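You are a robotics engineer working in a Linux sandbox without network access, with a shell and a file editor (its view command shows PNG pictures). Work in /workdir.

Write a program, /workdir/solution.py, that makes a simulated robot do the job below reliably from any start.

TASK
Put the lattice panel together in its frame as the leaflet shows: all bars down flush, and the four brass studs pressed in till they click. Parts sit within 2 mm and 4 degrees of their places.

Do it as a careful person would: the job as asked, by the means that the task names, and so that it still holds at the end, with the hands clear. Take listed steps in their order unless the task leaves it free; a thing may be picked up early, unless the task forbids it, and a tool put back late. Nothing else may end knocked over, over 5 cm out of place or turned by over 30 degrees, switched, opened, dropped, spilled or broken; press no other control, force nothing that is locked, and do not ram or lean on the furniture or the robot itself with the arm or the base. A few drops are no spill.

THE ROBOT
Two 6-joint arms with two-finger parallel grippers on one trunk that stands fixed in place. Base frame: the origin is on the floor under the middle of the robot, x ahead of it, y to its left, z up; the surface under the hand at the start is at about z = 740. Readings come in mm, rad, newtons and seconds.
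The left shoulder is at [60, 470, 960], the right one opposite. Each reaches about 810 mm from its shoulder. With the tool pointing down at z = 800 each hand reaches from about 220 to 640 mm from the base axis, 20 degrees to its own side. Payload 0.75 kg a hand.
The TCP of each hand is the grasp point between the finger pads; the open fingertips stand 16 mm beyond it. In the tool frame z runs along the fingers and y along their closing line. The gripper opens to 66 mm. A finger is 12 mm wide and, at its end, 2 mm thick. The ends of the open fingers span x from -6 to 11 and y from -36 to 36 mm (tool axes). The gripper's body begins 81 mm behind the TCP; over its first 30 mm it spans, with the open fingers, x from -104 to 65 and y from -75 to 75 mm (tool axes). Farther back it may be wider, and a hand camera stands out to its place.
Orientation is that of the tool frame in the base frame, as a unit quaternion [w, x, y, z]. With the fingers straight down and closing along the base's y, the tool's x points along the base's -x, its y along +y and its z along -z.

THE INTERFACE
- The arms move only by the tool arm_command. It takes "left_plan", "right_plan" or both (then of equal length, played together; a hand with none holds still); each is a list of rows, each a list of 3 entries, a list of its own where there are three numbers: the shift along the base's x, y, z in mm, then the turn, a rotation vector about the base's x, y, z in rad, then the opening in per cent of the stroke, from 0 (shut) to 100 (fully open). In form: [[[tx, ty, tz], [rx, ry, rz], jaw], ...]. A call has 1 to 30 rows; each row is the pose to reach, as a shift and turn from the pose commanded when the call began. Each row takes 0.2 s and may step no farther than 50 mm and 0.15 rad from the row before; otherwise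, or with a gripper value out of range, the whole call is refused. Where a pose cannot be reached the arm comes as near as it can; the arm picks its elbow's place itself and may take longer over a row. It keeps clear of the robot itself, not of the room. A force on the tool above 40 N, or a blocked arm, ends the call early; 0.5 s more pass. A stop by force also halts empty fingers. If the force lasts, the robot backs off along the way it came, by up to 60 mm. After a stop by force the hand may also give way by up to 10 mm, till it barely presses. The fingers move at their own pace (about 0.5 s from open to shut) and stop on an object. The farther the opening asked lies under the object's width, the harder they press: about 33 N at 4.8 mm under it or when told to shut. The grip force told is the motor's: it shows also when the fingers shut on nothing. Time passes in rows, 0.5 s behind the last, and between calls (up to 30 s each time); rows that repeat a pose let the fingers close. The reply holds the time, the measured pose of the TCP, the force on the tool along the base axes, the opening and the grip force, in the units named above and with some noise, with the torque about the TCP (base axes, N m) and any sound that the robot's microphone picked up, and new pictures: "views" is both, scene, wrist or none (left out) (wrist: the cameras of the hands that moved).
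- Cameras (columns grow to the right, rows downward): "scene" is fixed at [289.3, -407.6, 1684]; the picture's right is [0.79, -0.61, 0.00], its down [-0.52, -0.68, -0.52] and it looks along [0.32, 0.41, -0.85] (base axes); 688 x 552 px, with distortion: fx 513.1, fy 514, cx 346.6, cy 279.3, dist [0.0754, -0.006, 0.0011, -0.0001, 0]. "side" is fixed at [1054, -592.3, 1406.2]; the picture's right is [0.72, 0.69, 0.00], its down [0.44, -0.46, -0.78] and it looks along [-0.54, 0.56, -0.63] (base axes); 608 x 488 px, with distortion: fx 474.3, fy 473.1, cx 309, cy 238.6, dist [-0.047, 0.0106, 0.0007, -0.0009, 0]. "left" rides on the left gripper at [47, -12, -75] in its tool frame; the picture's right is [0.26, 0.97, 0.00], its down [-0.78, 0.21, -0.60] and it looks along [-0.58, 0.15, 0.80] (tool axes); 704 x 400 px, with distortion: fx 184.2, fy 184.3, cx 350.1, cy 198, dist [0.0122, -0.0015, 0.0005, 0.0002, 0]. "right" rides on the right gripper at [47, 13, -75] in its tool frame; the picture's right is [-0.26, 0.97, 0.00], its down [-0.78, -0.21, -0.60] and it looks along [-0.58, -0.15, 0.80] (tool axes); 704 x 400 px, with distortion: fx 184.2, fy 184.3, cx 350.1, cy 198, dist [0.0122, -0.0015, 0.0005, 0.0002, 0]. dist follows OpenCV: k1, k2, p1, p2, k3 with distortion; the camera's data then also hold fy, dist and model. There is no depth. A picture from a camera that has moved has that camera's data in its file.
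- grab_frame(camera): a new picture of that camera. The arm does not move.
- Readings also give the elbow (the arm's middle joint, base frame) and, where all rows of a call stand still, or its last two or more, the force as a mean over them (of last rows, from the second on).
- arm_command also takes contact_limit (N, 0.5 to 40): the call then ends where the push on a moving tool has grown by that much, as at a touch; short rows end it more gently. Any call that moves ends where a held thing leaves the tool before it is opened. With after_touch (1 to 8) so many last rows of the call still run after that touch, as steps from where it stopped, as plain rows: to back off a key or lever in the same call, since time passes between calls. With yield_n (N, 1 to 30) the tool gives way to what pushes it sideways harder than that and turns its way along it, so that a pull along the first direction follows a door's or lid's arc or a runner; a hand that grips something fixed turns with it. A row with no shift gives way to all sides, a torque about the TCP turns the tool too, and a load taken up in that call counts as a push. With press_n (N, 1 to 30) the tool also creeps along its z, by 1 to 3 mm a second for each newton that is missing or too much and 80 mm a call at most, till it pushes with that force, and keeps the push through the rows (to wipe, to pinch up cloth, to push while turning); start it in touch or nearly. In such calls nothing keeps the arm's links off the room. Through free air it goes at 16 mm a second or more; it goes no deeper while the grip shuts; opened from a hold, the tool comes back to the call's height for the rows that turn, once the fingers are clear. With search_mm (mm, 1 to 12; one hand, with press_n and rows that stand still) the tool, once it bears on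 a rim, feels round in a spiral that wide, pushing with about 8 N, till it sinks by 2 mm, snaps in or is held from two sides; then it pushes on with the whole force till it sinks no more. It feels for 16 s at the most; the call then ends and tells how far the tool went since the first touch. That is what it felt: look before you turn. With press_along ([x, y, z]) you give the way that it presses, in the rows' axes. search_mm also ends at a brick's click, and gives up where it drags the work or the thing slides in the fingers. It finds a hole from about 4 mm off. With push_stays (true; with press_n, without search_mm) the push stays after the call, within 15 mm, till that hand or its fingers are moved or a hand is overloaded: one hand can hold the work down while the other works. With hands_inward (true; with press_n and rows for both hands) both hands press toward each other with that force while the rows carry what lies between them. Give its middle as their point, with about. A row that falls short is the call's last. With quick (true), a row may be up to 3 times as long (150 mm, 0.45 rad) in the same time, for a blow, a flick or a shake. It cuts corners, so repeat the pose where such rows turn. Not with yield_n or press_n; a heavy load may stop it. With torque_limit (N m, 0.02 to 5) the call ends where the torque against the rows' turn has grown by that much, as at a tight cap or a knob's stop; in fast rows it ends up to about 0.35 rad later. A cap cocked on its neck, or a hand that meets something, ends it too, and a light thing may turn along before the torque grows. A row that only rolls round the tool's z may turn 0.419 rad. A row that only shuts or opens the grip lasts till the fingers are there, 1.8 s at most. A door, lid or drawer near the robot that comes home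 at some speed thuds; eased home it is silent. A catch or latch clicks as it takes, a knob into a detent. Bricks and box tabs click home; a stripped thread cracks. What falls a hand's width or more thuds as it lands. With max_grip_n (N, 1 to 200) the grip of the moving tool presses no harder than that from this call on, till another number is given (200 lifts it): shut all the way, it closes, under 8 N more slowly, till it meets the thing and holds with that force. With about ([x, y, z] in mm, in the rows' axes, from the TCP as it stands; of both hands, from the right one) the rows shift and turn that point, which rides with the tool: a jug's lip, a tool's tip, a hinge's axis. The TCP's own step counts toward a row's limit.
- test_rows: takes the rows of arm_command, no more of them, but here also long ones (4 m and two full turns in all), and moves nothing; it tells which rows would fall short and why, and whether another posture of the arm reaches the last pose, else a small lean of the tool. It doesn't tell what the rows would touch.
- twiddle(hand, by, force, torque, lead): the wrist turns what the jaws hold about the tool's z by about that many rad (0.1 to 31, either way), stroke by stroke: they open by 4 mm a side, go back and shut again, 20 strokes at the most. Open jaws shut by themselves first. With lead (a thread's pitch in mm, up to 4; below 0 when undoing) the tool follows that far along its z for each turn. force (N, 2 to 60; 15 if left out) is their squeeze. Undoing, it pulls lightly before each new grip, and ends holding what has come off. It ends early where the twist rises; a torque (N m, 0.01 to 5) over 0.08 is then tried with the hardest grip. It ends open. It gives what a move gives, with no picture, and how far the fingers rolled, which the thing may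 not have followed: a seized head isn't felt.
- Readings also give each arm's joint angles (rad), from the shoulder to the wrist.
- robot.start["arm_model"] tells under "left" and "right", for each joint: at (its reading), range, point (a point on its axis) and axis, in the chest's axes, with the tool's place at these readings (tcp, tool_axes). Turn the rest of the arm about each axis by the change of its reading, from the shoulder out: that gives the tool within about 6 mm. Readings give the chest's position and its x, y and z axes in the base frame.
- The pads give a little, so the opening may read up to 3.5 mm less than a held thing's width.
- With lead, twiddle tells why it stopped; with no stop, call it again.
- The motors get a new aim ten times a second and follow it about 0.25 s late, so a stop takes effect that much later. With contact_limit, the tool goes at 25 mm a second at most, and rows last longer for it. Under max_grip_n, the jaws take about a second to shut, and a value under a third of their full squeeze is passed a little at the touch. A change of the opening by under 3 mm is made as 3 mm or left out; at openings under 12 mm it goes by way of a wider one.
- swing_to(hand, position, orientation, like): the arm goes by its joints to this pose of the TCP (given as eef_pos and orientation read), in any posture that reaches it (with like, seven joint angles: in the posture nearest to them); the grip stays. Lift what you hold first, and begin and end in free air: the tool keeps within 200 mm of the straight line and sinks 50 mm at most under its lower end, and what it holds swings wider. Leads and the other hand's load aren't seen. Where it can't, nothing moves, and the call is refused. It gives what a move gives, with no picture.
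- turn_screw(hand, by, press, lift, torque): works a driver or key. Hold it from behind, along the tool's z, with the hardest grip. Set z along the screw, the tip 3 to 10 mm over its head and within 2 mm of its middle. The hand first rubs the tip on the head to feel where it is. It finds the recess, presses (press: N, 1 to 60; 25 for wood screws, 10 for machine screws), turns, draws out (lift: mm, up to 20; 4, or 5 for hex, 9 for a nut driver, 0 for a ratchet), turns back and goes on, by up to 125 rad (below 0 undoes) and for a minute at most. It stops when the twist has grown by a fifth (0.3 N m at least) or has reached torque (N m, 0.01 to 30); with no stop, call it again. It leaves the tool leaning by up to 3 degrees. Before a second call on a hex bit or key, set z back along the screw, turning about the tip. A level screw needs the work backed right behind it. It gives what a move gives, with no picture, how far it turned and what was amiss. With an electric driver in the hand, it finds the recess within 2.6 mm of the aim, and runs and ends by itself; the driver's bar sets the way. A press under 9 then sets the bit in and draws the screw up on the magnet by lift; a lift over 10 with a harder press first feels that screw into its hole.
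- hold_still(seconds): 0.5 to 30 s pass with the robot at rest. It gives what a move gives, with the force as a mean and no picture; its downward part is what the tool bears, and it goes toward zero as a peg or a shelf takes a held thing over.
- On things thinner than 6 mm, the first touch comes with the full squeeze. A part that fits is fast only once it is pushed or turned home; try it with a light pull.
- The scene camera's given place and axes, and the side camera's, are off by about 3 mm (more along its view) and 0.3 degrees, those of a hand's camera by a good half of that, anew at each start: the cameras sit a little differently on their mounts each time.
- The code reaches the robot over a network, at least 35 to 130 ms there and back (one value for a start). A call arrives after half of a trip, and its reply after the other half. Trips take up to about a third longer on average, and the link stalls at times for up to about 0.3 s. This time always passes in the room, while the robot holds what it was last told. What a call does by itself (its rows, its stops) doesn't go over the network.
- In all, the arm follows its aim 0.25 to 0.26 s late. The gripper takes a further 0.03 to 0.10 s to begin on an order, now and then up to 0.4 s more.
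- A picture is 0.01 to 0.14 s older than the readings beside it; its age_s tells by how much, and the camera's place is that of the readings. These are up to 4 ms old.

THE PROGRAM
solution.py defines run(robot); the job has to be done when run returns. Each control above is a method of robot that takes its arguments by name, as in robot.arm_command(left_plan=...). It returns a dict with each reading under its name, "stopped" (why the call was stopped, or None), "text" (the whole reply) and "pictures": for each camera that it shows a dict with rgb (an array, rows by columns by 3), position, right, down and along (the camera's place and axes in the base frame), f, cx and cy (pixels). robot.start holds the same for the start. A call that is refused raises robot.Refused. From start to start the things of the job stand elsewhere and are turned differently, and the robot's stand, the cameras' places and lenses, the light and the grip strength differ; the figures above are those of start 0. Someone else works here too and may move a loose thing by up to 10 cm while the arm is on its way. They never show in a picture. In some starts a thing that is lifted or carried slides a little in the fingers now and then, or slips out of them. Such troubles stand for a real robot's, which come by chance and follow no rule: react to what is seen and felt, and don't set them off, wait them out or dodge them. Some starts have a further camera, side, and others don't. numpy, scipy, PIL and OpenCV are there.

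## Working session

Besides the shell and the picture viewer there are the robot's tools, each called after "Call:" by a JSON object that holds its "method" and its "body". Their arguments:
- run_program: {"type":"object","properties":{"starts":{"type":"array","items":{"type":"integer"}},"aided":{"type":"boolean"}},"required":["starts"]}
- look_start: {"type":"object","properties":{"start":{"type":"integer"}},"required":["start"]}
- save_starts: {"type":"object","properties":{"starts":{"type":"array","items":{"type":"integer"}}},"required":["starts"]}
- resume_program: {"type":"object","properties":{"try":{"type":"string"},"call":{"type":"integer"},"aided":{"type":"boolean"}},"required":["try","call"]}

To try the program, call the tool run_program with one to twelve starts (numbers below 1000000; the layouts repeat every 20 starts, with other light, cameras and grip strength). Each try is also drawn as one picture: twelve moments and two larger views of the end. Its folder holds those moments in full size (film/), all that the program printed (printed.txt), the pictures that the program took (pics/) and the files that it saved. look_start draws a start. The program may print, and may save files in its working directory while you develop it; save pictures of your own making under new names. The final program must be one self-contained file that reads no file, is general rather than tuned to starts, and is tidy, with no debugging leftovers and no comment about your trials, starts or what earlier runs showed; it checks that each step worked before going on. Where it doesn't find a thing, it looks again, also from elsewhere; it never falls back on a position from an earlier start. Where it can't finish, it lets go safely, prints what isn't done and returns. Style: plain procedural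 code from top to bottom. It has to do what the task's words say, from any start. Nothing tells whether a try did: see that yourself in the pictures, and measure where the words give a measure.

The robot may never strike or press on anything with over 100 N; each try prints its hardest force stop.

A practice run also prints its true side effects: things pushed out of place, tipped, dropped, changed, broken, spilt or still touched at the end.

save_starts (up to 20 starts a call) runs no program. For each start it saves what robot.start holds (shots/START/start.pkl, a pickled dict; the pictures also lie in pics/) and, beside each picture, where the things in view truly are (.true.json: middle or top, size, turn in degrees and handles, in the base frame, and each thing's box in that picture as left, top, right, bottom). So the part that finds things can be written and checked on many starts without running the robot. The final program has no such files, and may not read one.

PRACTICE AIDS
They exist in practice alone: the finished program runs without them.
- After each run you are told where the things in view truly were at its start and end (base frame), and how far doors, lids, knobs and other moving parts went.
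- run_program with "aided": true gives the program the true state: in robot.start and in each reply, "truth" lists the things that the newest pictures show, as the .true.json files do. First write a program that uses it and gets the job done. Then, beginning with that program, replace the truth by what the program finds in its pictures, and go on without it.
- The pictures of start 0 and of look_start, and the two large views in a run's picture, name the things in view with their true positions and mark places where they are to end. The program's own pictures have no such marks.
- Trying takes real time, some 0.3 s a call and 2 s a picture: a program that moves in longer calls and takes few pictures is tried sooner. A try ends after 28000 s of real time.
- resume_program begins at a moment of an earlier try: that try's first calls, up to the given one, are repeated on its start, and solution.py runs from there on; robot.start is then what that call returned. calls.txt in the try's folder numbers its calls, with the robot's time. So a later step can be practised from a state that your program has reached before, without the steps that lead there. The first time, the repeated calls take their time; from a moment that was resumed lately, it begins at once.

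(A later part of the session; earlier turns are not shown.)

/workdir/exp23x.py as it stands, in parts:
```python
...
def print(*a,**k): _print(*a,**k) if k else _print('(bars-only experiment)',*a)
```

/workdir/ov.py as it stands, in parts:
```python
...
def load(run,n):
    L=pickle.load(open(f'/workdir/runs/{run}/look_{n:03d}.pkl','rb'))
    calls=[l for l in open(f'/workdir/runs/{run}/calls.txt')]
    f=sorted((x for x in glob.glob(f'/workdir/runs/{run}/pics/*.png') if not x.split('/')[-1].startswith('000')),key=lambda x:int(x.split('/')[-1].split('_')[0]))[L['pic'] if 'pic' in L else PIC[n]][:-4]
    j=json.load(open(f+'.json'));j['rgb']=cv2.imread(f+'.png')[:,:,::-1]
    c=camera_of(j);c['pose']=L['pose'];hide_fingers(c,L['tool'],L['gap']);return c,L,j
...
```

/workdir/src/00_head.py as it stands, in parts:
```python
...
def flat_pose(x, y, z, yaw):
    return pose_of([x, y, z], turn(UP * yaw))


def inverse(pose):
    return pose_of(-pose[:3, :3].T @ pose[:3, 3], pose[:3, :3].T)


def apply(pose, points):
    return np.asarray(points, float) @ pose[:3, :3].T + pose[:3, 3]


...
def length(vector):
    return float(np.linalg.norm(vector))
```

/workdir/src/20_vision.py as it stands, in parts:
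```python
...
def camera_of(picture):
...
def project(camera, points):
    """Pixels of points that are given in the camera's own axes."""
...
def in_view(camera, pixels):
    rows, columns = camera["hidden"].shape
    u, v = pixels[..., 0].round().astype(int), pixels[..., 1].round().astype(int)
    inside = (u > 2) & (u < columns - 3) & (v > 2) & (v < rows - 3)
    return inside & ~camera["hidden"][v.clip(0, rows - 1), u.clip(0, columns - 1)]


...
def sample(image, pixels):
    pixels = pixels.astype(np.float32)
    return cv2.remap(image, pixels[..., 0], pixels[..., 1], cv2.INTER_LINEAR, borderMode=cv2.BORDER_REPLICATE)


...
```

```bash
cd /workdir; cat src/70_studs.py src/80_main.py; echo ------; cat exp22.py; echo -----; cat devtail.py; echo ----; cat dev.py; cat mk.sh tv.sh; cat t20.py
```

```text
# ---------------------------------------------------------------- the studs

# Where the pin is aimed, try after try: ahead of the hole and to its left. A pin that misses slides ahead.
PIN_AIMS = ((-0.7, 0), (-0.7, 0), (-2.0, 0), (-0.7, 1.2), (-0.7, -1.2), (0.7, 0), (-3.2, 0), (2.0, 0))


def righted(arm, things, stud, hole):
    """The axes of the tool that hold the stud as upright over the hole as the arm can; None if it leans too much."""
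    planned, others = hole @ stud["hold"]["pose"], [thing for thing in things if thing is not stud]
    spin = difference(hole @ inverse(stud["grip"]), planned)[3:]
    for share in (1, 0.75, 0.5, 0.25, 0):
        tool = turned_about(planned, apply(hole, stud["hold"]["pads"]), share * spin)
        if (1 - share) * length(spin) < 0.2 and strain(arm, raised(tool, RELEASE), others, stud["hold"]["width"] + 7) < np.inf:
            return tool[:3, :3]
    return None


def seat_stud(arm, things, stud, hole):
    """Lower the held stud till its pin is in the hole. Tells whether it went in; if not, it is lifted clear again."""
    for ahead, left in PIN_AIMS:
        axes = righted(arm, things, stud, hole)
        if axes is None:
            break
        tip, pads = apply(stud["grip"], [-UP * PIN_LENGTH, stud["hold"]["pads"]]) @ axes.T
        forward_way = np.cross(axes[:, 1], UP)
        aim = pose_of(hole[:3, 3] + ahead * forward_way + left * axes[:, 1] - tip, axes)
        move(arm, raised(aim, 4), speed=12)
        settle(arm, raised(aim, 4), raised(hole, 4), (0.7, 0.7, 2))
        move(arm, raised(aim, -7), speed=4, force=TOUCH)
        if (tool_pose(arm) @ stud["grip"])[2, 3] - hole[2, 3] < PIN_LENGTH - 3.5:
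            move(arm, pose_of(apply(hole, stud["hold"]["pads"] + UP * RELEASE) - pads, axes), speed=4, force=TOUCH)
            if holding(arm, stud) and (tool_pose(arm) @ stud["grip"])[2, 3] - hole[2, 3] < 8:
                return True
        move(arm, raised(aim, 16), speed=8)
        if not holding(arm, stud):
            break
        check_grip(arm, things, stud)
    return False


# ---------------------------------------------------------------- pressing home

def pressing_pose(arm, things, spot):
    """The best pose in which the shut fingertips touch the spot from above: (cost, pose)."""
    ray, best = spot - arm["points"][1], (np.inf, None)
    for lean in np.radians(range(10, 47, 4)):
        pose = hand_pose(spot, np.arctan2(ray[1], ray[0]), lean) @ pose_of(-7 * X)
        cost = strain(arm, raised(pose, 6), things, 0) + (lean / 0.3) ** 2
        best = (cost, pose) if cost < best[0] else best
    return best


def reach_over(arms, things, spots, opening=0):
    """Bring the fingertips over the first of the spots that a hand reaches: that arm, and its pose to touch the spot."""
    for spot in spots:
        _, goal, arm = min((pressing_pose(arm, things, spot) + (arm,) for arm in arms), key=lambda choice: choice[0])
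        if goal is not None and make_way(arms, things, arm) and travel(arm, things, raised(goal, 40), opening):
            return arm, goal
    return None, None


def press(arm, goal, forces):
    """Touch down at the goal and push harder step by step, keeping the fingertips on the spot. Tells whether it clicked."""
    clicks, spot = arm["clicks"], apply(goal, UP * TIP)
    move(arm, raised(goal, 4), speed=15)
    settle(arm, raised(goal, 4), pose_of(spot), (1, 1, 2))
    move(arm, raised(goal, -1), speed=3, force=TOUCH)
    joints, back = arm["joints"], np.zeros(3)
    for force in forces:
        push = effort(arm, joints, back - UP * force)
        played = send(arm, [joints - sag(arm, joints) + push + 0.7 * push.clip(-FRICTION, FRICTION)] * 3)
        slip = (apply(tool_pose(arm), UP * TIP) - spot) * [1, 1, 0]
        if arm["clicks"] > clicks or not played or length(slip) > 6:
            break
        back -= 0.8 * slip
    send(arm, [joints - sag(arm, joints)] * 2)
    lift(arm)
    return arm["clicks"] > clicks


def finish_bar(arms, things, bar, slot):
    """See that a bar in its slot is flush, and press its higher end down if it is not. Tells whether it is."""
    for presses in range(3):
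        heights = inspect(arms, things, bar, slot)
        if heights is None:
            forget(things, bar)
            return False
        if heights.max() < (3 if presses else 1.8):
            return True
        if presses == 2 or heights.max() > HEIGHT / 2 + 3:
            return False
        way = np.sign(heights[1] - heights[0]) * PITCH * X
        teeth_in = np.arange(HALF_LENGTH[bar["kind"]] // PITCH, -1, -1)
        arm, goal = reach_over(arms, things, apply(bar["pose"], np.outer(teeth_in, way) + UP * HEIGHT / 2))
        if arm:
            look(arm, things)
            press(arm, goal, (5, 10, 15))


def finish_stud(arms, things, stud, hole):
    """Press a stud that stands in its hole till it clicks. Tells whether it is home."""
    for presses in range(3):
        arm, goal = reach_over(arms, things, [apply(hole, UP * (PROUD + HEAD_HEIGHT))])
        if arm is None:
            return False
        guesses = [raised(hole, height) for height in (0, PROUD, 8)]
        found = refit(look(arm, things), things, stud, guesses, spread_in(np.eye(3), (0.3, 0.3, 2, 0, 0, 0)))
        if found["match"] < 0.45:
            forget(things, stud)
            return False
        height = found["pose"][2, 3] - hole[2, 3]
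        if presses and height < 0.45 * PROUD or press(arm, raised(goal, max(height - PROUD, 0)), range(8, 41, 4)):
            return True
    return False


# ---------------------------------------------------------------- the job

def slots_of(things):
    """The places to fill, in order.

    Short bars start in the middle, and a second round sees that they are all still flush. The studs go
    first to the holes that are far from them.
    """
    frame, studs = things[0]["pose"], [thing["pose"][:3, 3] for thing in things if thing["kind"] == "stud"] or [np.zeros(3)]
    slots = [("long", frame @ flat_pose(0, y, 0, 0)) for y in LONG_PLACES]
    slots += [("short", frame @ flat_pose(x, 0, 0, np.pi / 2)) for x in SHORT_PLACES[[3, 2, 1, 0, 4, 5, 5, 4, 3, 2, 1, 0]]]
    return slots + [("stud", hole) for hole in sorted(holes_of(frame), key=lambda hole: -length(hole[:3, 3] - studs[-1] * [0, 1, 1]))]


def lower_into(arm, things, part, place, last):
    """Set the held part down at the place and let go. Tells whether it got there."""
    if not carry(arm, things, part, place):
        return False
    if part["kind"] == "stud" and upright(place):
        return seat_stud(arm, things, part, place) and let_go(arm, part, raised(place, PROUD))
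    if last:
        return seat_bar(arm, things, part, place) and let_go(arm, part, place)
    return put_down(arm, things, part, place)


def set_aside(arm, things, part, origin):
    """Free the hand of a part that could not be placed: at a relay or where it came from, else laid on the table."""
    kind, others = part["kind"], [thing for thing in things if thing is not part]

    def cost(place):
        return strain(arm, raised(place, RELEASE) @ inverse(part["grip"]), others, part["hold"]["width"] + 7)

    for spots in (relay_places(things, part) + [origin], table_places(things, part, min(TUMBLES[kind]))):
        places = [min((way for _, way in turned_ways(kind, spot)), key=cost) for spot in spots]
        for place in sorted(places, key=cost)[:2]:
            if cost(place) < np.inf and holding(arm, part) and lower_into(arm, things, part, place, False):
                return
    if holding(arm, part):
        points = apply(tool_pose(arm) @ part["grip"], outline_points(part["kind"]))
        drop = next(d for d in range(1000) if points[:, 2].min() - d < TABLE_Z or clearance(points - UP * d, others) < 1)
        move(arm, raised(tool_pose(arm), -drop), speed=8, force=TOUCH)
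    let_go(arm, part, tool_pose(arm) @ part["grip"])
    forget(things, part)


def bring(arms, things, kind, slot):
    """Take a loose part one carry nearer to the slot. One that lies in the way, on the frame, goes first."""
    parts = [thing for thing in things if thing["kind"] == kind and thing["state"] == "loose"]
    in_the_way = [part for part in parts if kind != "stud" and clearance(axis_points(part), things[:1]) < HEIGHT]
    plans = [plan_carry(arms, things, part, slot) + (part,) for part in in_the_way or parts]
    _, arm, hold, place, last, part = min(plans + [(1e3, None, None, None, None, None)], key=lambda plan: plan[0])
    if arm is None:
        look_round(arms, things)
    elif make_way(arms, things, arm):
        origin = part["pose"]
        if not (take(arm, things, part, hold) and lower_into(arm, things, part, place, last)):
            hold["cost"] += 0.5
        if part["state"] == "held":
            set_aside(arm, things, part, origin)


def finish(arms, things, kind, slot):
    """If a part lies in the slot, see that it is home there. Tells whether it is."""
    for part in things:
        offset = inverse(slot) @ part["pose"]
        if part["kind"] == kind and length(offset[:2, 3]) < 5 and offset[2, 2] > 0.95 and (kind == "stud" or abs(offset[0, 0]) > 0.99):
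            part["state"] = "loose"
            if (finish_stud if kind == "stud" else finish_bar)(arms, things, part, slot):
                part.update(state="home", pose=slot)
            return part["state"] == "home"
    return False


def fill(arms, things, kind, slot):
    """Bring a part of this kind home in the slot, carry by carry. Tells whether that was done."""
    for _ in range(10):
        if finish(arms, things, kind, slot):
            return True
        survey(arms, things)
        bring(arms, things, kind, slot)
    return finish(arms, things, kind, slot)


def run(robot):
    arms, things = [arm_of(robot, hand) for hand in HANDS], []
    for arm in arms:
        take_control(arm)
    survey(arms, things)
    look_round(arms, things)
    done = bool(things) and all(fill(arms, things, kind, slot) for kind, slot in slots_of(things))
    make_way(arms, things)
    if done:
        print("Done: all bars are flush and the four studs have clicked.")
    else:
        home = [thing["kind"] for thing in things if thing["state"] == "home"]
        left = [COUNTS[kind] - home.count(kind) for kind in ("long", "short", "stud")]
        print("Not done: {} long bars, {} short bars and {} studs are not home.".format(*left))
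------
RESUME=None
def wrap(name,pre=None,post=None):
    f=globals()[name]
    def g(*a,**k):
        if pre: pre(*a,**k)
        r=f(*a,**k)
        if post: post(r,*a,**k)
        return r
    globals()[name]=g
G={}
def angles(T):
    h=np.arctan2(-T[0,1],T[1,1]);z=turn(-UP*h)@T[:3,2];return 'head %.0f lean %.0f roll %.0f'%tuple(np.degrees([h,np.arcsin(z[0]),np.arcsin(T[2,1])]))
def save_state(arms,things,*a):
    n=arms[0]['robot'].n
    A=[{k:v for k,v in a.items() if k not in('robot','reply')} for a in arms]
    _pickle.dump((A,plain(things),n),open('state_%03d.pkl'%n,'wb'))
def pre_take(arm,things,part,hold):
    tr('TAKE call',arm['robot'].n,'t %.0f'%arm['robot'].t,part['kind'],part['pose'][:3,3],arm['hand'],'k=%d L=%.0f w=%.0f'%(round(hold['pads'][0]/42),np.degrees(np.arccos(-hold['pose'][2,2].clip(-1,1))),hold['width']),angles(part['pose']@hold['take']),'strain %.1f'%strain(arm,part['pose']@hold['take'],[t for t in things if t is not part],hold['opening']));FOCUS.update(part=part,place=part['pose'])
wrap('take',pre_take,lambda r,arm,things,part,hold:tr('  took',r,arm['gap'],'DOUBTED' if part.get('doubted') else ''))
def pre_lower(arm,things,part,place,last):
    tr('  TO',place[:2,3],'roll %.0f'%np.degrees(np.arccos(place[2,2].clip(-1,1))),angles(place@part['hold']['pose']),last,'strain %.1f'%strain(arm,raised(place,RELEASE)@inverse(part['grip']),[t for t in things if t is not part],part['hold']['width']+7));FOCUS.update(part=part,place=place)
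wrap('lower_into',pre_lower,lambda r,arm,*a:tr('  lowered',r,'call',arm['robot'].n) if r else tr('  LOWER FAILED call',arm['robot'].n,arm['gap']))
def names(things): return ' '.join('%s(%.0f,%.0f,%.0f%s)'%(t['kind'][:2],*t['pose'][:2,3],np.degrees(yaw_of(t['pose'])),'' if t['pose'][2,2]>.99 else ' ROLLED %.1f'%t['pose'][2,2]) for t in things)
def pre_survey(arms,things): G['arms']=arms;FOCUS.clear();save_state(arms,things);G['before']=list(things);G['n']=arms[0]['robot'].n
def post_survey(r,arms,things):
    new=[t for t in things if not any(t is u for u in G['before'])];old=[t for t in G['before'] if not any(t is u for u in things)];miss=[missing(things,k) for k in COUNTS]
    tr('SURVEY call' if new or old or any(miss) else '  survey',G['n'],'-',arms[0]['robot'].n,'missing',miss,'gone',names(old),'new',names(new))
wrap('survey',pre_survey,post_survey)
wrap('look_round',lambda arms,things:tr('LOOK ROUND',arms[0]['robot'].n),lambda r,arms,things:tr('  missing',[missing(things,k) for k in COUNTS]))
def post_stud(s,camera,things,spot,*a):
    tr('FOUND STUD',s['pose'][:3,3],'tilt %.0f yaw %.0f m %.2f/%d'%(np.degrees(np.arccos(s['pose'][2,2].clip(-1,1))),np.degrees(yaw_of(s['pose'])),s['match'],s['seen'])) if s else tr('NO STUD at',spot)
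wrap('stud_near',None,post_stud)
wrap('set_aside',lambda *a:tr('SET ASIDE'))
def pre_finish(arms,things,part,slot): save_state(arms,things);FOCUS.update(part=part,place=slot);tr('  finish call',arms[0]['robot'].n,slot[:2,3])
for f in ('finish_bar','finish_stud'): wrap(f,pre_finish,lambda r,*a:tr('  home' if r else '  NOT HOME'))
wrap('inspect',None,lambda r,*a:tr('  heights',r))
wrap('press',lambda arm,goal,f:tr('  PRESS',arm['hand'],apply(goal,UP*TIP)))
wrap('forget',lambda things,part:tr('  FORGET',names([part])))
wrap('travel',None,lambda r,*a,**k:None if r else tr('  TRAVEL FAILED'))
wrap('dip',lambda arm,bar,slot,sway:tr('  DIP AGAIN',sway) if abs(sway)>.02 else None)
GAPS=[]
wrap('take_reading',None,lambda r,arm,reply:GAPS.append((getattr(arm['robot'],'n',0),arm['hand'],arm['gap'],reply.get('t'))))
_run=run
def run(robot):
    robot=Rec(robot)
    try:
        if not RESUME: return _run(robot)
        arms,things,robot.n=_pickle.load(open('/workdir/runs/%s/state_%03d.pkl'%RESUME,'rb'));G['arms']=arms
        for a in arms: a['robot']=robot;a.setdefault('clicks',0)
        for kind,slot in slots_of(things):
            if not any(t['state']=='home' and length(t['pose'][:3,3]-slot[:3,3])<5 for t in things) and not fill(arms,things,kind,slot): tr('GAVE UP');break
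        make_way(arms,things)
    finally: save_all();_pickle.dump(GAPS,open('gaps.pkl','wb'));tr('END call',robot.n,'t %.0f'%robot.t,'cpu %.0f'%_time.process_time())
-----
import pickle as _pickle, time as _time
np.set_printoptions(linewidth=220,suppress=True,precision=1)
def tr(*a):
    with open('trace.txt','a') as f: print(*a,file=f)
class Rec:
    def __init__(s,robot): s.r=robot;s.start=robot.start;s.Refused=robot.Refused;s.n=0;s.t=0;s.pics=0
    def __getattr__(s,n):
        def f(**k):
            r=getattr(s.r,n)(**k);s.n+=1;s.pics+=len(r.get('pictures') or {});s.t=r.get('t',s.t)
            if r.get('stopped'): tr('   STOPPED call',s.n,r['stopped'])
            new={k for k in set(r)-set(s.start)-{'text','stopped','taken','pictures','truth','left_mean force','right_mean force'} if 'allow a turn' not in k and not k.startswith('stop')}
            if new: tr('   KEYS call',s.n,{k:r[k] for k in new})
            import re
            m=re.search(r'[^\n]*(sound|click|thud)[^\n]*',r.get('text',''))
            if m: tr('   SOUND call',s.n,m.group(0)[:200])
            return r
        return f
def truth_things(L):
    out=[]
    for t in L:
        k={'long teak bar':'long','short ash bar':'short','brass stud':'stud','lattice frame':'frame'}.get(t['name'])
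        if k:
            c=list(t['centre']); 
            if k=='stud': c[2]+=0
            out.append(dict(kind=k,pose=flat_pose(*c,np.radians(t['yaw'])),tilt=t.get('tilt')))
    return out
def overlay(camera,things,sc=1,gap=3.0):
    im=np.clip(camera['image']*140,0,255)[:,:,::-1].astype(np.uint8).copy()
    im[camera['hidden'],0]=np.minimum(im[camera['hidden'],0],215)+40
    im=cv2.resize(im,None,fx=sc,fy=sc,interpolation=cv2.INTER_CUBIC)
    e=edge_points(camera,things,gap)
    if len(e['owner']):
        px=edge_pixels(camera,things,e)[0]; s,x=edge_profiles(camera,e,px,2)
        ok=((s>.3)&(np.abs(x)<1)).any(1)
        for p,o in zip(px,ok):
            cv2.circle(im,tuple((((p+.5)*sc-.5)*8).round().astype(int).tolist()),6,(0,255,0) if o else (255,0,255),-1,cv2.LINE_AA,3)
    return im
def rel(A,B):
    d=inverse(B)@A;return 'p %s r %s'%(d[:3,3].round(1),(turn_vector(d[:3,:3])*1000).round(0))
def plain(things): return [{k:v for k,v in t.items() if k!='arm'} for t in things]
FOCUS={}
_look=look
def look(arm,things,*a,**k):
    b=tool_pose(arm);before=_pickle.dumps(dict(arm={k:v for k,v in arm.items() if k not in('robot','reply')},things=plain(things)))
    c=_look(arm,things,*a,**k);d=difference(tool_pose(arm),b);n=arm['robot'].n
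    s='  look %d %s m%.2f/%d shift %.1f %.0f'%(n,arm['hand'][0],c['match'],c['seen'],length(d[:3]),length(d[3:])*1000)
    for t in things:
        if t['state']=='held': s+=' held'

    if FOCUS:
        t=FOCUS['part'];P=FOCUS['place'];h=HALF_LENGTH[t['kind']];e=apply(inverse(P)@t['pose'],[[-h,0,0],[h,0,0]])
        s+=' | m%.2f/%d x %.1f y %s z %s'%(t['match'],t['seen'],e[:,0].mean(),e[:,1],e[:,2])
    tr(s,'F',arm['force'])
    _pickle.dump(dict(pic=arm['robot'].pics-1,before=before,pose=c['pose'],things=plain(things),gap=arm['gap'],tool=tool_pose(arm),hand=arm['hand']),open('look_%03d.pkl'%n,'wb'))
    return c
_settle=settle
def settle(arm,goal,place,limits,reach=0.0,**k):
    n=arm['robot'].n;r=_settle(arm,goal,place,limits,reach,**k);ends=apply(place,[[reach,0,0],[-reach,0,0]])
    miss=(apply(tool_pose(arm)@inverse(goal),ends)-ends)@place[:3,:3]
    tr('  settle',arm['robot'].n-n,r,miss.ravel());return r
def start_things(robot):
    th=truth_things(robot.start['truth'])
    th=[dict(kind='frame',pose=flat_pose(572,40,752,-np.pi/2))]+[t for t in th if t['kind']!='frame']
    for t in th: t['state']='fixed' if t['kind']=='frame' else 'loose'
    return th
def truth_now(robot):
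    return truth_things(robot.grab_frame(camera='scene').get('truth',[])+robot.grab_frame(camera='side').get('truth',[]))
def truth_of(robot,part,cam='scene'):
    L=[t for t in truth_things(robot.grab_frame(camera=cam).get('truth',[])) if t['kind']==part['kind']]
    if not L: return None
    t=min(L,key=lambda t:length(t['pose'][:3,3]-part['pose'][:3,3]));tr('  TRUTH',t['pose'][:3,3],'yaw %.0f'%np.degrees(yaw_of(t['pose'])),'tilt',t['tilt']);return t
def desc(h):
    T=h['take'];z=T[:3,2]
    return '%s k=%d lean=%.0f head=%.0f'%('tooth' if h['across'][0] else 'side',round(h['pads'][0]/42),np.degrees(np.arccos(-h['pose'][2,2])),np.degrees(np.arctan2(-h['pose'][1,0],-h['pose'][0,0])))+(' roll=%.0f'%np.degrees(np.arcsin(T[2,1])) if abs(T[2,1])>.01 else '')
DRV=[]
_drive=drive
def drive(arm,path,*a,**k):
    before=arm['joints'].copy();r=_drive(arm,path,*a,**k)
    DRV.append(dict(h=arm['hand'],before=before,path=np.array(path),after=arm['joints'].copy(),lag=arm['lag'].copy(),ok=r,aim=arm['aim'].copy(),n=arm['robot'].n));return r
def save_all(): _pickle.dump(DRV,open('drv.pkl','wb'))
def tool(p,yaw,lean,roll=0):
    d=np.radians
    return pose_of(p,turn([0,0,d(yaw)])@turn([d(roll),0,0])@turn([0,-d(lean),0])@np.diag([-1.,1,-1]))

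_refit=refit
def refit(camera,things,thing,guesses,spread,*a,**k):
    r=_refit(camera,things,thing,guesses,spread,*a,**k)
    if thing['kind']=='stud' and 'pose' not in thing or thing.get('state')=='held': return r
    s='  refit m%.2f/%d'%(r['match'],r['seen'])
    if FOCUS:
        P=FOCUS['place'];h=HALF_LENGTH[r['kind']];e=apply(inverse(P)@r['pose'],[[-h,0,0],[h,0,0]]);s+=' x %.1f y %s z %s'%(e[:,0].mean(),e[:,1],e[:,2])
    tr(s);return r
_move=move
def move(arm,*g,**k):
    r=_move(arm,*g,**k)
    if FOCUS and FOCUS['part']['state']=='held' and 'force' in k:
        t=FOCUS['part'];P=FOCUS['place'];h=HALF_LENGTH[t['kind']];e=apply(inverse(P)@tool_pose(arm)@t['grip'],[[-h,0,0],[h,0,0]]);tr('  moved',r,'x %.1f y %s z %s'%(e[:,0].mean(),e[:,1],e[:,2]))
    elif not r: tr('  MOVE FAILED')
    return r
_send=send
def send(arm,aims,*a,**k):
    r=_send(arm,aims,*a,**k)
    if PRESS:
        d=difference(tool_pose(arm)@pose_of(UP*TIP),PRESS[0]@pose_of(UP*TIP));tr('    tip',d[:3],'rot',(d[3:]*1e3).round(0),'F',arm['force'])
    return r
PRESS=[]
_press=press
def press(arm,goal,forces):
    PRESS.append(goal);r=_press(arm,goal,forces);PRESS.clear();return r

_check=check_grip
def check_grip(arm,things,part):
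    g0=squared(part['grip'],part['hold']);_check(arm,things,part);g=part['grip'];H=part['hold']
    pv=lambda a,b:turn_vector(a[:3,:3]@b[:3,:3].T)[1];d=apply(g,H['pads'])-apply(g0,H['pads'])
    P=FOCUS['place'];h=HALF_LENGTH[part['kind']];e=apply(inverse(P)@part['pose'],[[-h,0,0],[h,0,0]])
    tr('  grip turn %.3f (all %.3f) slide %s x %.1f y %s z %s'%(pv(g,g0),pv(g,inverse(H['pose'])),d,e[:,0].mean(),e[:,1],e[:,2]))
----
import glob,pickle,json,sys,time
for _f in sorted(glob.glob('/workdir/src/[0-8]*.py')): exec(compile(open(_f).read(),_f,'exec'))
np.set_printoptions(linewidth=200,suppress=True,precision=2)
def truth_things(L):
    out=[]
    for t in L:
        k={'long teak bar':'long','short ash bar':'short','brass stud':'stud','lattice frame':'frame'}.get(t['name'])
        if k:
            c=list(t['centre']); 
            if k=='stud': pass
            out.append(dict(kind=k,pose=flat_pose(*c,np.radians(t['yaw']))))
    return out
def overlay(camera,things,sc=2,gap=3.0):
    im=np.clip(camera['image']*140,0,255)[:,:,::-1].astype(np.uint8).copy()
    im[camera['hidden']]//=2; im[camera['hidden'],0]+=40
    im=cv2.resize(im,None,fx=sc,fy=sc,interpolation=cv2.INTER_CUBIC)
    e=edge_points(camera,things,gap)
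    if len(e['owner']):
        px=edge_pixels(camera,things,e)[0]; s,x=edge_profiles(camera,e,px,2)
        ok=((s>.3)&(np.abs(x)<1)).any(1)
        for p,o in zip(px,ok):
            cv2.circle(im,tuple((((p+.5)*sc-.5)*8).round().astype(int).tolist()),6,(0,255,0) if o else (255,0,255),-1,cv2.LINE_AA,3)
    return im
def all_truth(s):
    th={}
    for f in glob.glob(f'/workdir/shots/{s}/pics/*.true.json'):
        for t in json.load(open(f))['things']: th[(t['name'],tuple(t['centre']))]=t
    th[('lattice frame',(572.,40.,752.))]=dict(name='lattice frame',centre=[572,40,752],yaw=-90)
    return truth_things([th[k] for k in sorted(th)])
def plots(panels,path,cols=2,W=800,H=300):
    C=[(200,0,0),(0,0,220),(0,150,0),(0,0,0),(200,0,200),(0,160,200)];ims=[]
    for title,series in panels:
        im=np.full((H,W,3),255,np.uint8)
        series=[(np.arange(len(s)),np.asarray(s)) if not isinstance(s,tuple) else (np.asarray(s[0]),np.asarray(s[1])) for s in series]
        X=np.concatenate([s[0] for s in series]);Y=np.concatenate([s[1] for s in series])
        fx=lambda x:50+(x-X.min())/(np.ptp(X)+1e-9)*(W-60); fy=lambda y:H-20-(y-Y.min())/(np.ptp(Y)+1e-9)*(H-40)
        for y in np.linspace(Y.min(),Y.max(),5): cv2.line(im,(50,int(fy(y))),(W,int(fy(y))),(220,)*3);cv2.putText(im,'%.1f'%y,(0,int(fy(y))),0,.4,(0,0,0))
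        for x in np.linspace(X.min(),X.max(),5): cv2.putText(im,'%.1f'%x,(int(fx(x))-25,H-4),0,.4,(0,0,0))
        for (x,y),c in zip(series,C*5):
            P=np.c_[fx(x),fy(y)].round().astype(np.int32);cv2.polylines(im,[P],False,c,1,cv2.LINE_AA)
            for p in P:cv2.circle(im,tuple(p.tolist()),2,c,-1)
        cv2.putText(im,title,(60,14),0,.5,(0,0,0));ims.append(im)
    while len(ims)%cols:ims.append(ims[0]*0)
    cv2.imwrite(path,np.vstack([np.hstack(ims[i:i+cols]) for i in range(0,len(ims),cols)]))
#!/bin/sh
cat /workdir/src/[0-8]*.py /workdir/devtail.py /workdir/$1 > /workdir/solution.py && python3 -m pyflakes /workdir/solution.py 2>/dev/null | head; python3 -c "import ast;ast.parse(open('/workdir/solution.py').read())"
#!/bin/sh
grep -E "^[A-Z]|took|TO |lowered|LOWER|home|HOME|FAILED|AGAIN|STOPPED|KEYS|heights|PRESS|FORGET|SOUND|TRUTH|missing \[" /workdir/runs/$1/trace.txt | cut -c1-${2:-200}
exec(open('/workdir/dev.py').read())
def cam(f):
    j=json.load(open(f+'.json'));j['rgb']=cv2.imread(f+'.png')[:,:,::-1];return camera_of(j),j
LOOKS['paper']=(2.2,0.0)
def board(w,h,d): return np.vstack([block((-w/2,w/2),(0,1.5),(0,)),block((-w/2,w/2),(d,d+1.5),(h,))])
SHAPES['leaflet']=shape_of([board(410,262,145)],'paper',3)
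ims=[]
for d in ['shots/%d/pics'%i for i in range(20)]+sorted(glob.glob('runs/02[67]*/pics')):
    c,j=cam(d+'/000_scene');th=[];find_frame(c,th)
    if not th: print(d,'no frame');continue
    F=th[0]['pose'];g=F@flat_pose(-32,172,-12,0.04)
    G=[nudged(g,np.r_[x,y,0,0,0,a]) for x in (-12,0,12) for y in (-24,0,24) for a in (-.08,0,.08)]
    r=refit(c,th,{'kind':'leaflet','state':'loose'},G,spread_in(np.eye(3),(10,10,0,0,0,.05)),(10,7,5,3,2,2));P=inverse(F)@r['pose']
    print(d.split('/')[1],P[:2,3].round(),'yaw %.1f m%.2f/%d'%(np.degrees(yaw_of(P)),r['match'],r['seen']))
    if len(ims)<6: ims.append(overlay(c,[r],1,3)[:480,:640])
cv2.imwrite('pics/a1.png',np.vstack([np.hstack(ims[:3]),np.hstack(ims[3:])]))
```

```bash
cd /workdir; cat shots/0/pics/000_scene.true.json | head -c 2500; echo; ls shots/0/pics; python3 - <<'E'
import cv2,numpy as np
ims=[]
for s in (0,3,5,9):
    a=cv2.imread(f'shots/{s}/pics/000_scene.png');b=cv2.imread(f'shots/{s}/pics/000_side.png')
    b=cv2.resize(b,(a.shape[1],a.shape[0]))
    ims.append(np.vstack([cv2.resize(a,(688,552)),cv2.resize(b,(688,552))]))
cv2.imwrite('pics/a1.png',cv2.resize(np.hstack(ims),None,fx=.72,fy=.72,interpolation=cv2.INTER_AREA))
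E
```

```text
{"time_s": 0.0, "things": [{"name": "long teak bar", "centre": [702.0, -189.0, 752.0], "size": [304.0, 14.0, 24.0], "yaw": 3.0, "tilt": 0, "foot_top_z": [740.0, 764.0], "box": [385, 287, 499, 390]}, {"name": "long teak bar", "centre": [606.0, -230.0, 752.0], "size": [304.0, 14.0, 24.0], "yaw": -1.0, "tilt": 0, "foot_top_z": [740.0, 764.0], "box": [355, 332, 485, 436]}, {"name": "long teak bar", "centre": [622.0, -280.0, 752.0], "size": [304.0, 14.0, 24.0], "yaw": -2.0, "tilt": 0, "foot_top_z": [740.0, 764.0], "box": [379, 347, 512, 452]}, {"name": "long teak bar", "centre": [629.0, -328.0, 752.0], "size": [304.0, 14.0, 24.0], "yaw": -4.0, "tilt": 0, "foot_top_z": [740.0, 764.0], "box": [397, 366, 536, 471]}, {"name": "short ash bar", "centre": [369.0, 285.0, 752.0], "size": [220.0, 14.0, 24.0], "yaw": -75.0, "tilt": 0, "foot_top_z": [740.0, 764.0], "box": [140, 237, 214, 294]}, {"name": "short ash bar", "centre": [491.0, 403.0, 752.0], "size": [220.0, 14.0, 24.0], "yaw": -85.0, "tilt": 0, "foot_top_z": [740.0, 764.0], "box": [167, 170, 230, 233]}, {"name": "short ash bar", "centre": [563.0, 361.0, 752.0], "size": [220.0, 14.0, 24.0], "yaw": -95.0, "tilt": 0, "foot_top_z": [740.0, 764.0], "box": [210, 164, 260, 232]}, {"name": "short ash bar", "centre": [612.0, 410.0, 752.0], "size": [220.0, 14.0, 24.0], "yaw": -93.0, "tilt": 0, "foot_top_z": [740.0, 764.0], "box": [215, 144, 267, 207]}, {"name": "short ash bar", "centre": [656.0, 396.0, 752.0], "size": [220.0, 14.0, 24.0], "yaw": -91.0, "tilt": 0, "foot_top_z": [740.0, 764.0], "box": [234, 140, 288, 202]}, {"name": "short ash bar", "centre": [692.0, 386.0, 752.0], "size": [220.0, 14.0, 24.0], "yaw": -90.0, "tilt": 0, "foot_top_z": [740.0, 764.0], "box": [247, 136, 305, 196]}, {"name": "brass stud", "centre":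 [509.0, -380.0, 758.0], "size": [21.0, 21.0, 28.0], "yaw": -90.0, "tilt": 0, "foot_top_z": [744.0, 772.0], "box": [434, 477, 448, 491]}, {"name": "brass stud", "centre": [561.0, -380.0, 758.0], "size": [21.0, 21.0, 28.0], "yaw": -90.0, "tilt": 0, "foot_top_z": [744.0, 772.0], "box": [456, 457, 470, 471]}, {"name": "brass stud", "centre": [613.0, -380.0, 758.0], "size": [21.0, 21.0, 28.0], "yaw": -90.0, "tilt": 0, "foot_top_z": [744.0, 772.0], "box": [477, 437, 491, 451]}, {"name": "brass stud", "centre": [665.0, -380.0, 758.0], "size": [21.0, 21.0, 28.0], "yaw": -90.0, "tilt": 0, "foot_top_z": [744.0, 772.0], "box": [498, 419, 512, 433]}, {"name": "lattice frame", "centre": [572.0, 40.0, 752.0], "size"
000_left.json
000_left.png
000_left.true.json
000_right.json
000_right.png
000_right.true.json
000_scene.json
000_scene.png
000_scene.true.json
000_side.json
000_side.png
000_side.true.json
```

View /workdir/pics/a1.png

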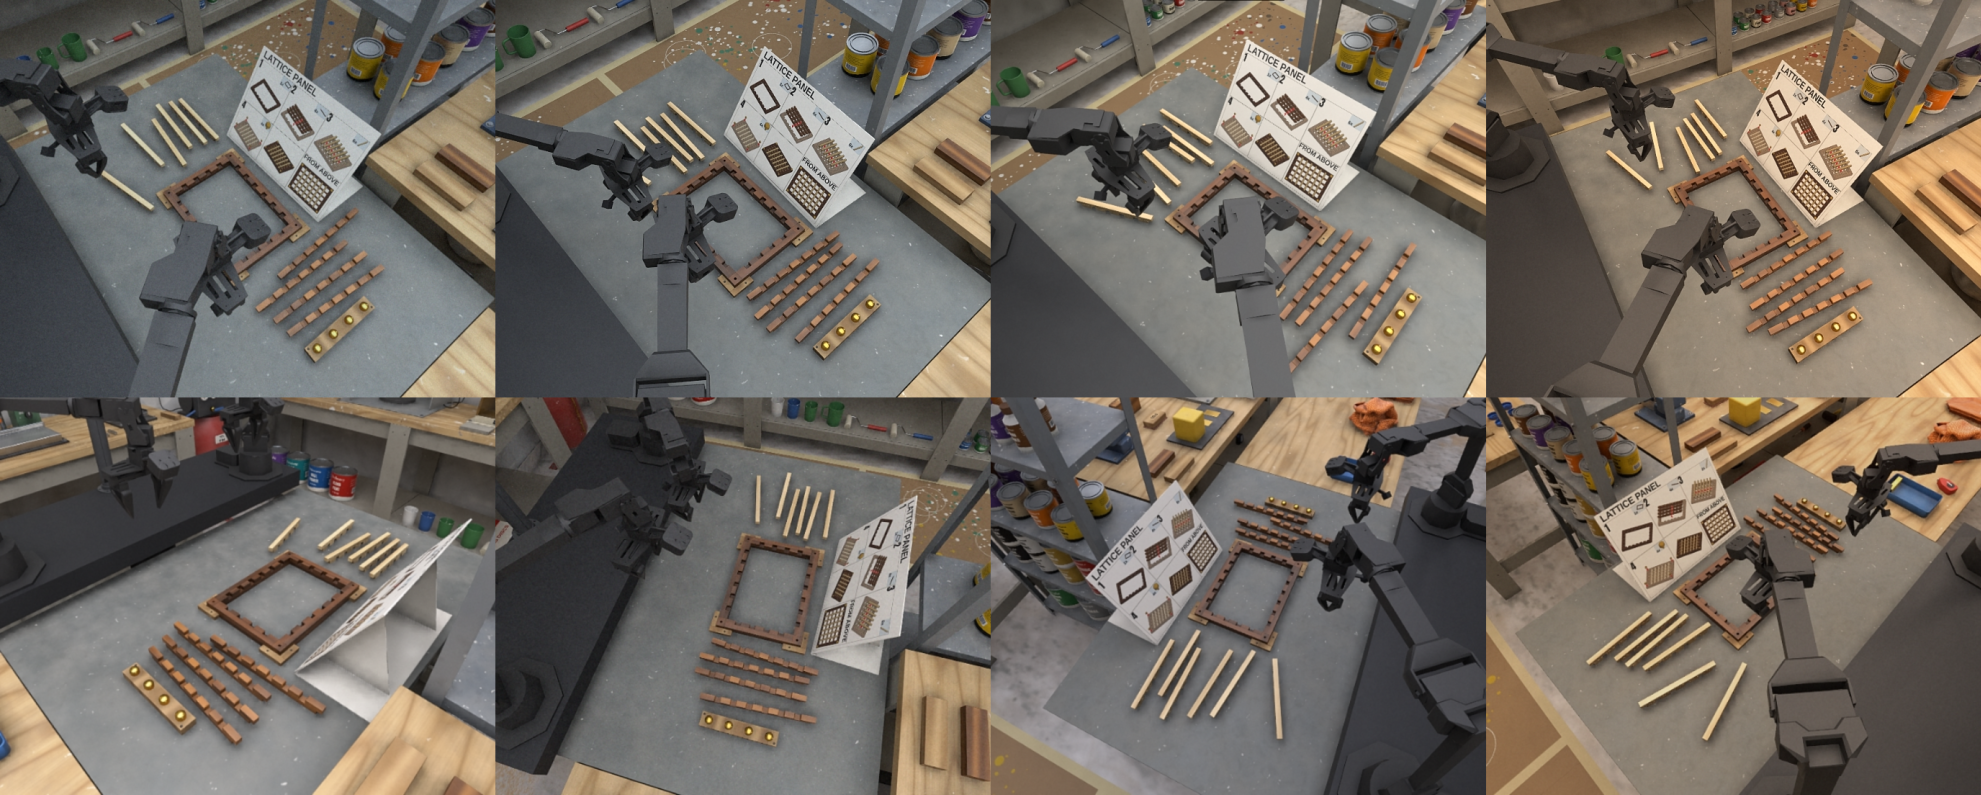

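```bash
cd /workdir; cat > t21.py <<'E'
exec(open('/workdir/dev.py').read())
from scipy.optimize import minimize
def cam(f):
    j=json.load(open(f+'.json'));j['rgb']=cv2.imread(f+'.png')[:,:,::-1];return camera_of(j),j
F=flat_pose(572,40,740,-np.pi/2)
def corners(p):
    x,y,a,w,h,d=p
    return apply(F@flat_pose(x,y,0,a/200),np.array([[-w/2,0,1],[w/2,0,1],[w/2,d,h],[-w/2,d,h]]))
def score(p,cams,blur):
    C=corners(p);s=0
    for c in cams:
        im=c['b%g'%blur]
        for i in range(4):
            P=np.linspace(C[i],C[(i+1)%4],40)[2:-2];px=project(c,apply(inverse(c['pose']),P));mid=project(c,apply(inverse(c['pose']),C.mean(0)))
            t=px[-1]-px[0];n=np.array([-t[1],t[0]])/length(t);n*=np.sign(n@(mid-px[0]))
            s+=((sample(im,(px+n*blur)[None])-sample(im,(px-n*blur)[None])).clip(-.1,.6)*in_view(c,px)).mean()
    return -s
ims=[]
for s in range(20):
    cams=[cam(f'shots/{s}/pics/000_{n}')[0] for n in ('scene','side')]
    for c in cams:
        w=np.log(c['image'].min(2)+.1)
        for b in (4,2,1): c['b%g'%b]=cv2.GaussianBlur(w,(0,0),b*.8)
    best=None
    G=[[x,y,a,430,262,145] for x in range(-120,61,15) for y in range(140,230,10) for a in (-20,-10,0,10,20)]
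    G.sort(key=lambda p:score(p,cams,4))
    for p in G[:3]:
        for b in (4,2,1): r=minimize(score,p,(cams,b),method='Nelder-Mead',options=dict(initial_simplex=np.vstack([p,np.array(p)+np.eye(6)*3*b]),xatol=.2,fatol=1e-4));p=r.x
        if best is None or r.fun<best.fun: best=r
    p=best.x;print(s,p.round(1),'%.2f'%best.fun,'slant %.1f len %.0f'%(np.degrees(np.arctan2(p[5],p[4])),np.hypot(p[4],p[5])),flush=True)
    if s in (0,3,5,9):
        col=[]
        for c in cams:
            im=np.clip(c['image']*110,0,255)[:,:,::-1].astype(np.uint8).copy();C=corners(p)
            P=np.vstack([np.linspace(C[i],C[(i+1)%4],20) for i in range(4)]);px=project(c,apply(inverse(c['pose']),P))
            for q in px: cv2.circle(im,tuple(q.round().astype(int).tolist()),1,(0,0,255),-1)
            m=px.mean(0).astype(int);col.append(cv2.resize(cv2.getRectSubPix(im,(300,300),tuple(map(float,m))),(480,480)))
        ims.append(np.vstack(col))
cv2.imwrite('pics/a1.png',np.hstack(ims))
E
time python3 t21.py
```

```text
0 [-40.9 172.    7.4 428.8 269.9 150.8] -2.32 slant 29.2 len 309
1 [-21.9 169.8  -0.2 429.4 262.5 154.2] -2.36 slant 30.4 len 304
2 [-52.  172.   -5.2 424.7 277.4 144.4] -2.11 slant 27.5 len 313
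3 [-42.4 170.3 -11.1 425.8 258.4 155.6] -2.51 slant 31.1 len 302
4 [ 15.3 144.6  -0.4 412.  290.2 171.5] -1.85 slant 30.6 len 337
5 [-91.2 174.8  -6.8 423.4 267.7 147.6] -2.60 slant 28.9 len 306
6 [-32.3 164.2   1.2 424.7 253.6 159.5] -2.10 slant 32.2 len 300
7 [-29.  159.5  -1.8 426.  263.1 153.7] -2.10 slant 30.3 len 305
8 [-19.6 182.8   3.4 421.1 280.2 131.6] -2.76 slant 25.2 len 310
9 [-45.9 173.7   5.9 422.5 274.7 142.7] -2.38 slant 27.4 len 310
10 [-19.4 185.6   2.  425.1 273.2 143.8] -2.70 slant 27.8 len 309
11 [ -3.  171.1   1.8 422.2 266.2 155.7] -2.24 slant 30.3 len 308
12 [-46.  172.5   3.  423.2 274.9 144.3] -1.98 slant 27.7 len 310
13 [-38.6 175.4  11.9 425.  269.1 146. ] -2.79 slant 28.5 len 306
14 [-19.9 173.5 -13.7 424.3 277.4 137.7] -2.48 slant 26.4 len 310
15 [-81.1 179.7   7.5 424.  274.  145. ] -2.33 slant 27.9 len 310
16 [-51.2 183.    7.  425.3 273.7 142.7] -2.64 slant 27.5 len 309
17 [-24.3 184.4  -8.3 435.8 261.2 153.4] -2.45 slant 30.4 len 303
18 [-17.1 186.1   3.1 425.5 263.8 151. ] -2.74 slant 29.8 len 304
19 [-22.  176.5  -2.4 422.1 274.9 140.4] -2.25 slant 27.1 len 309
real	0m40.283s
user	0m40.194s
sys	0m0.122s
```

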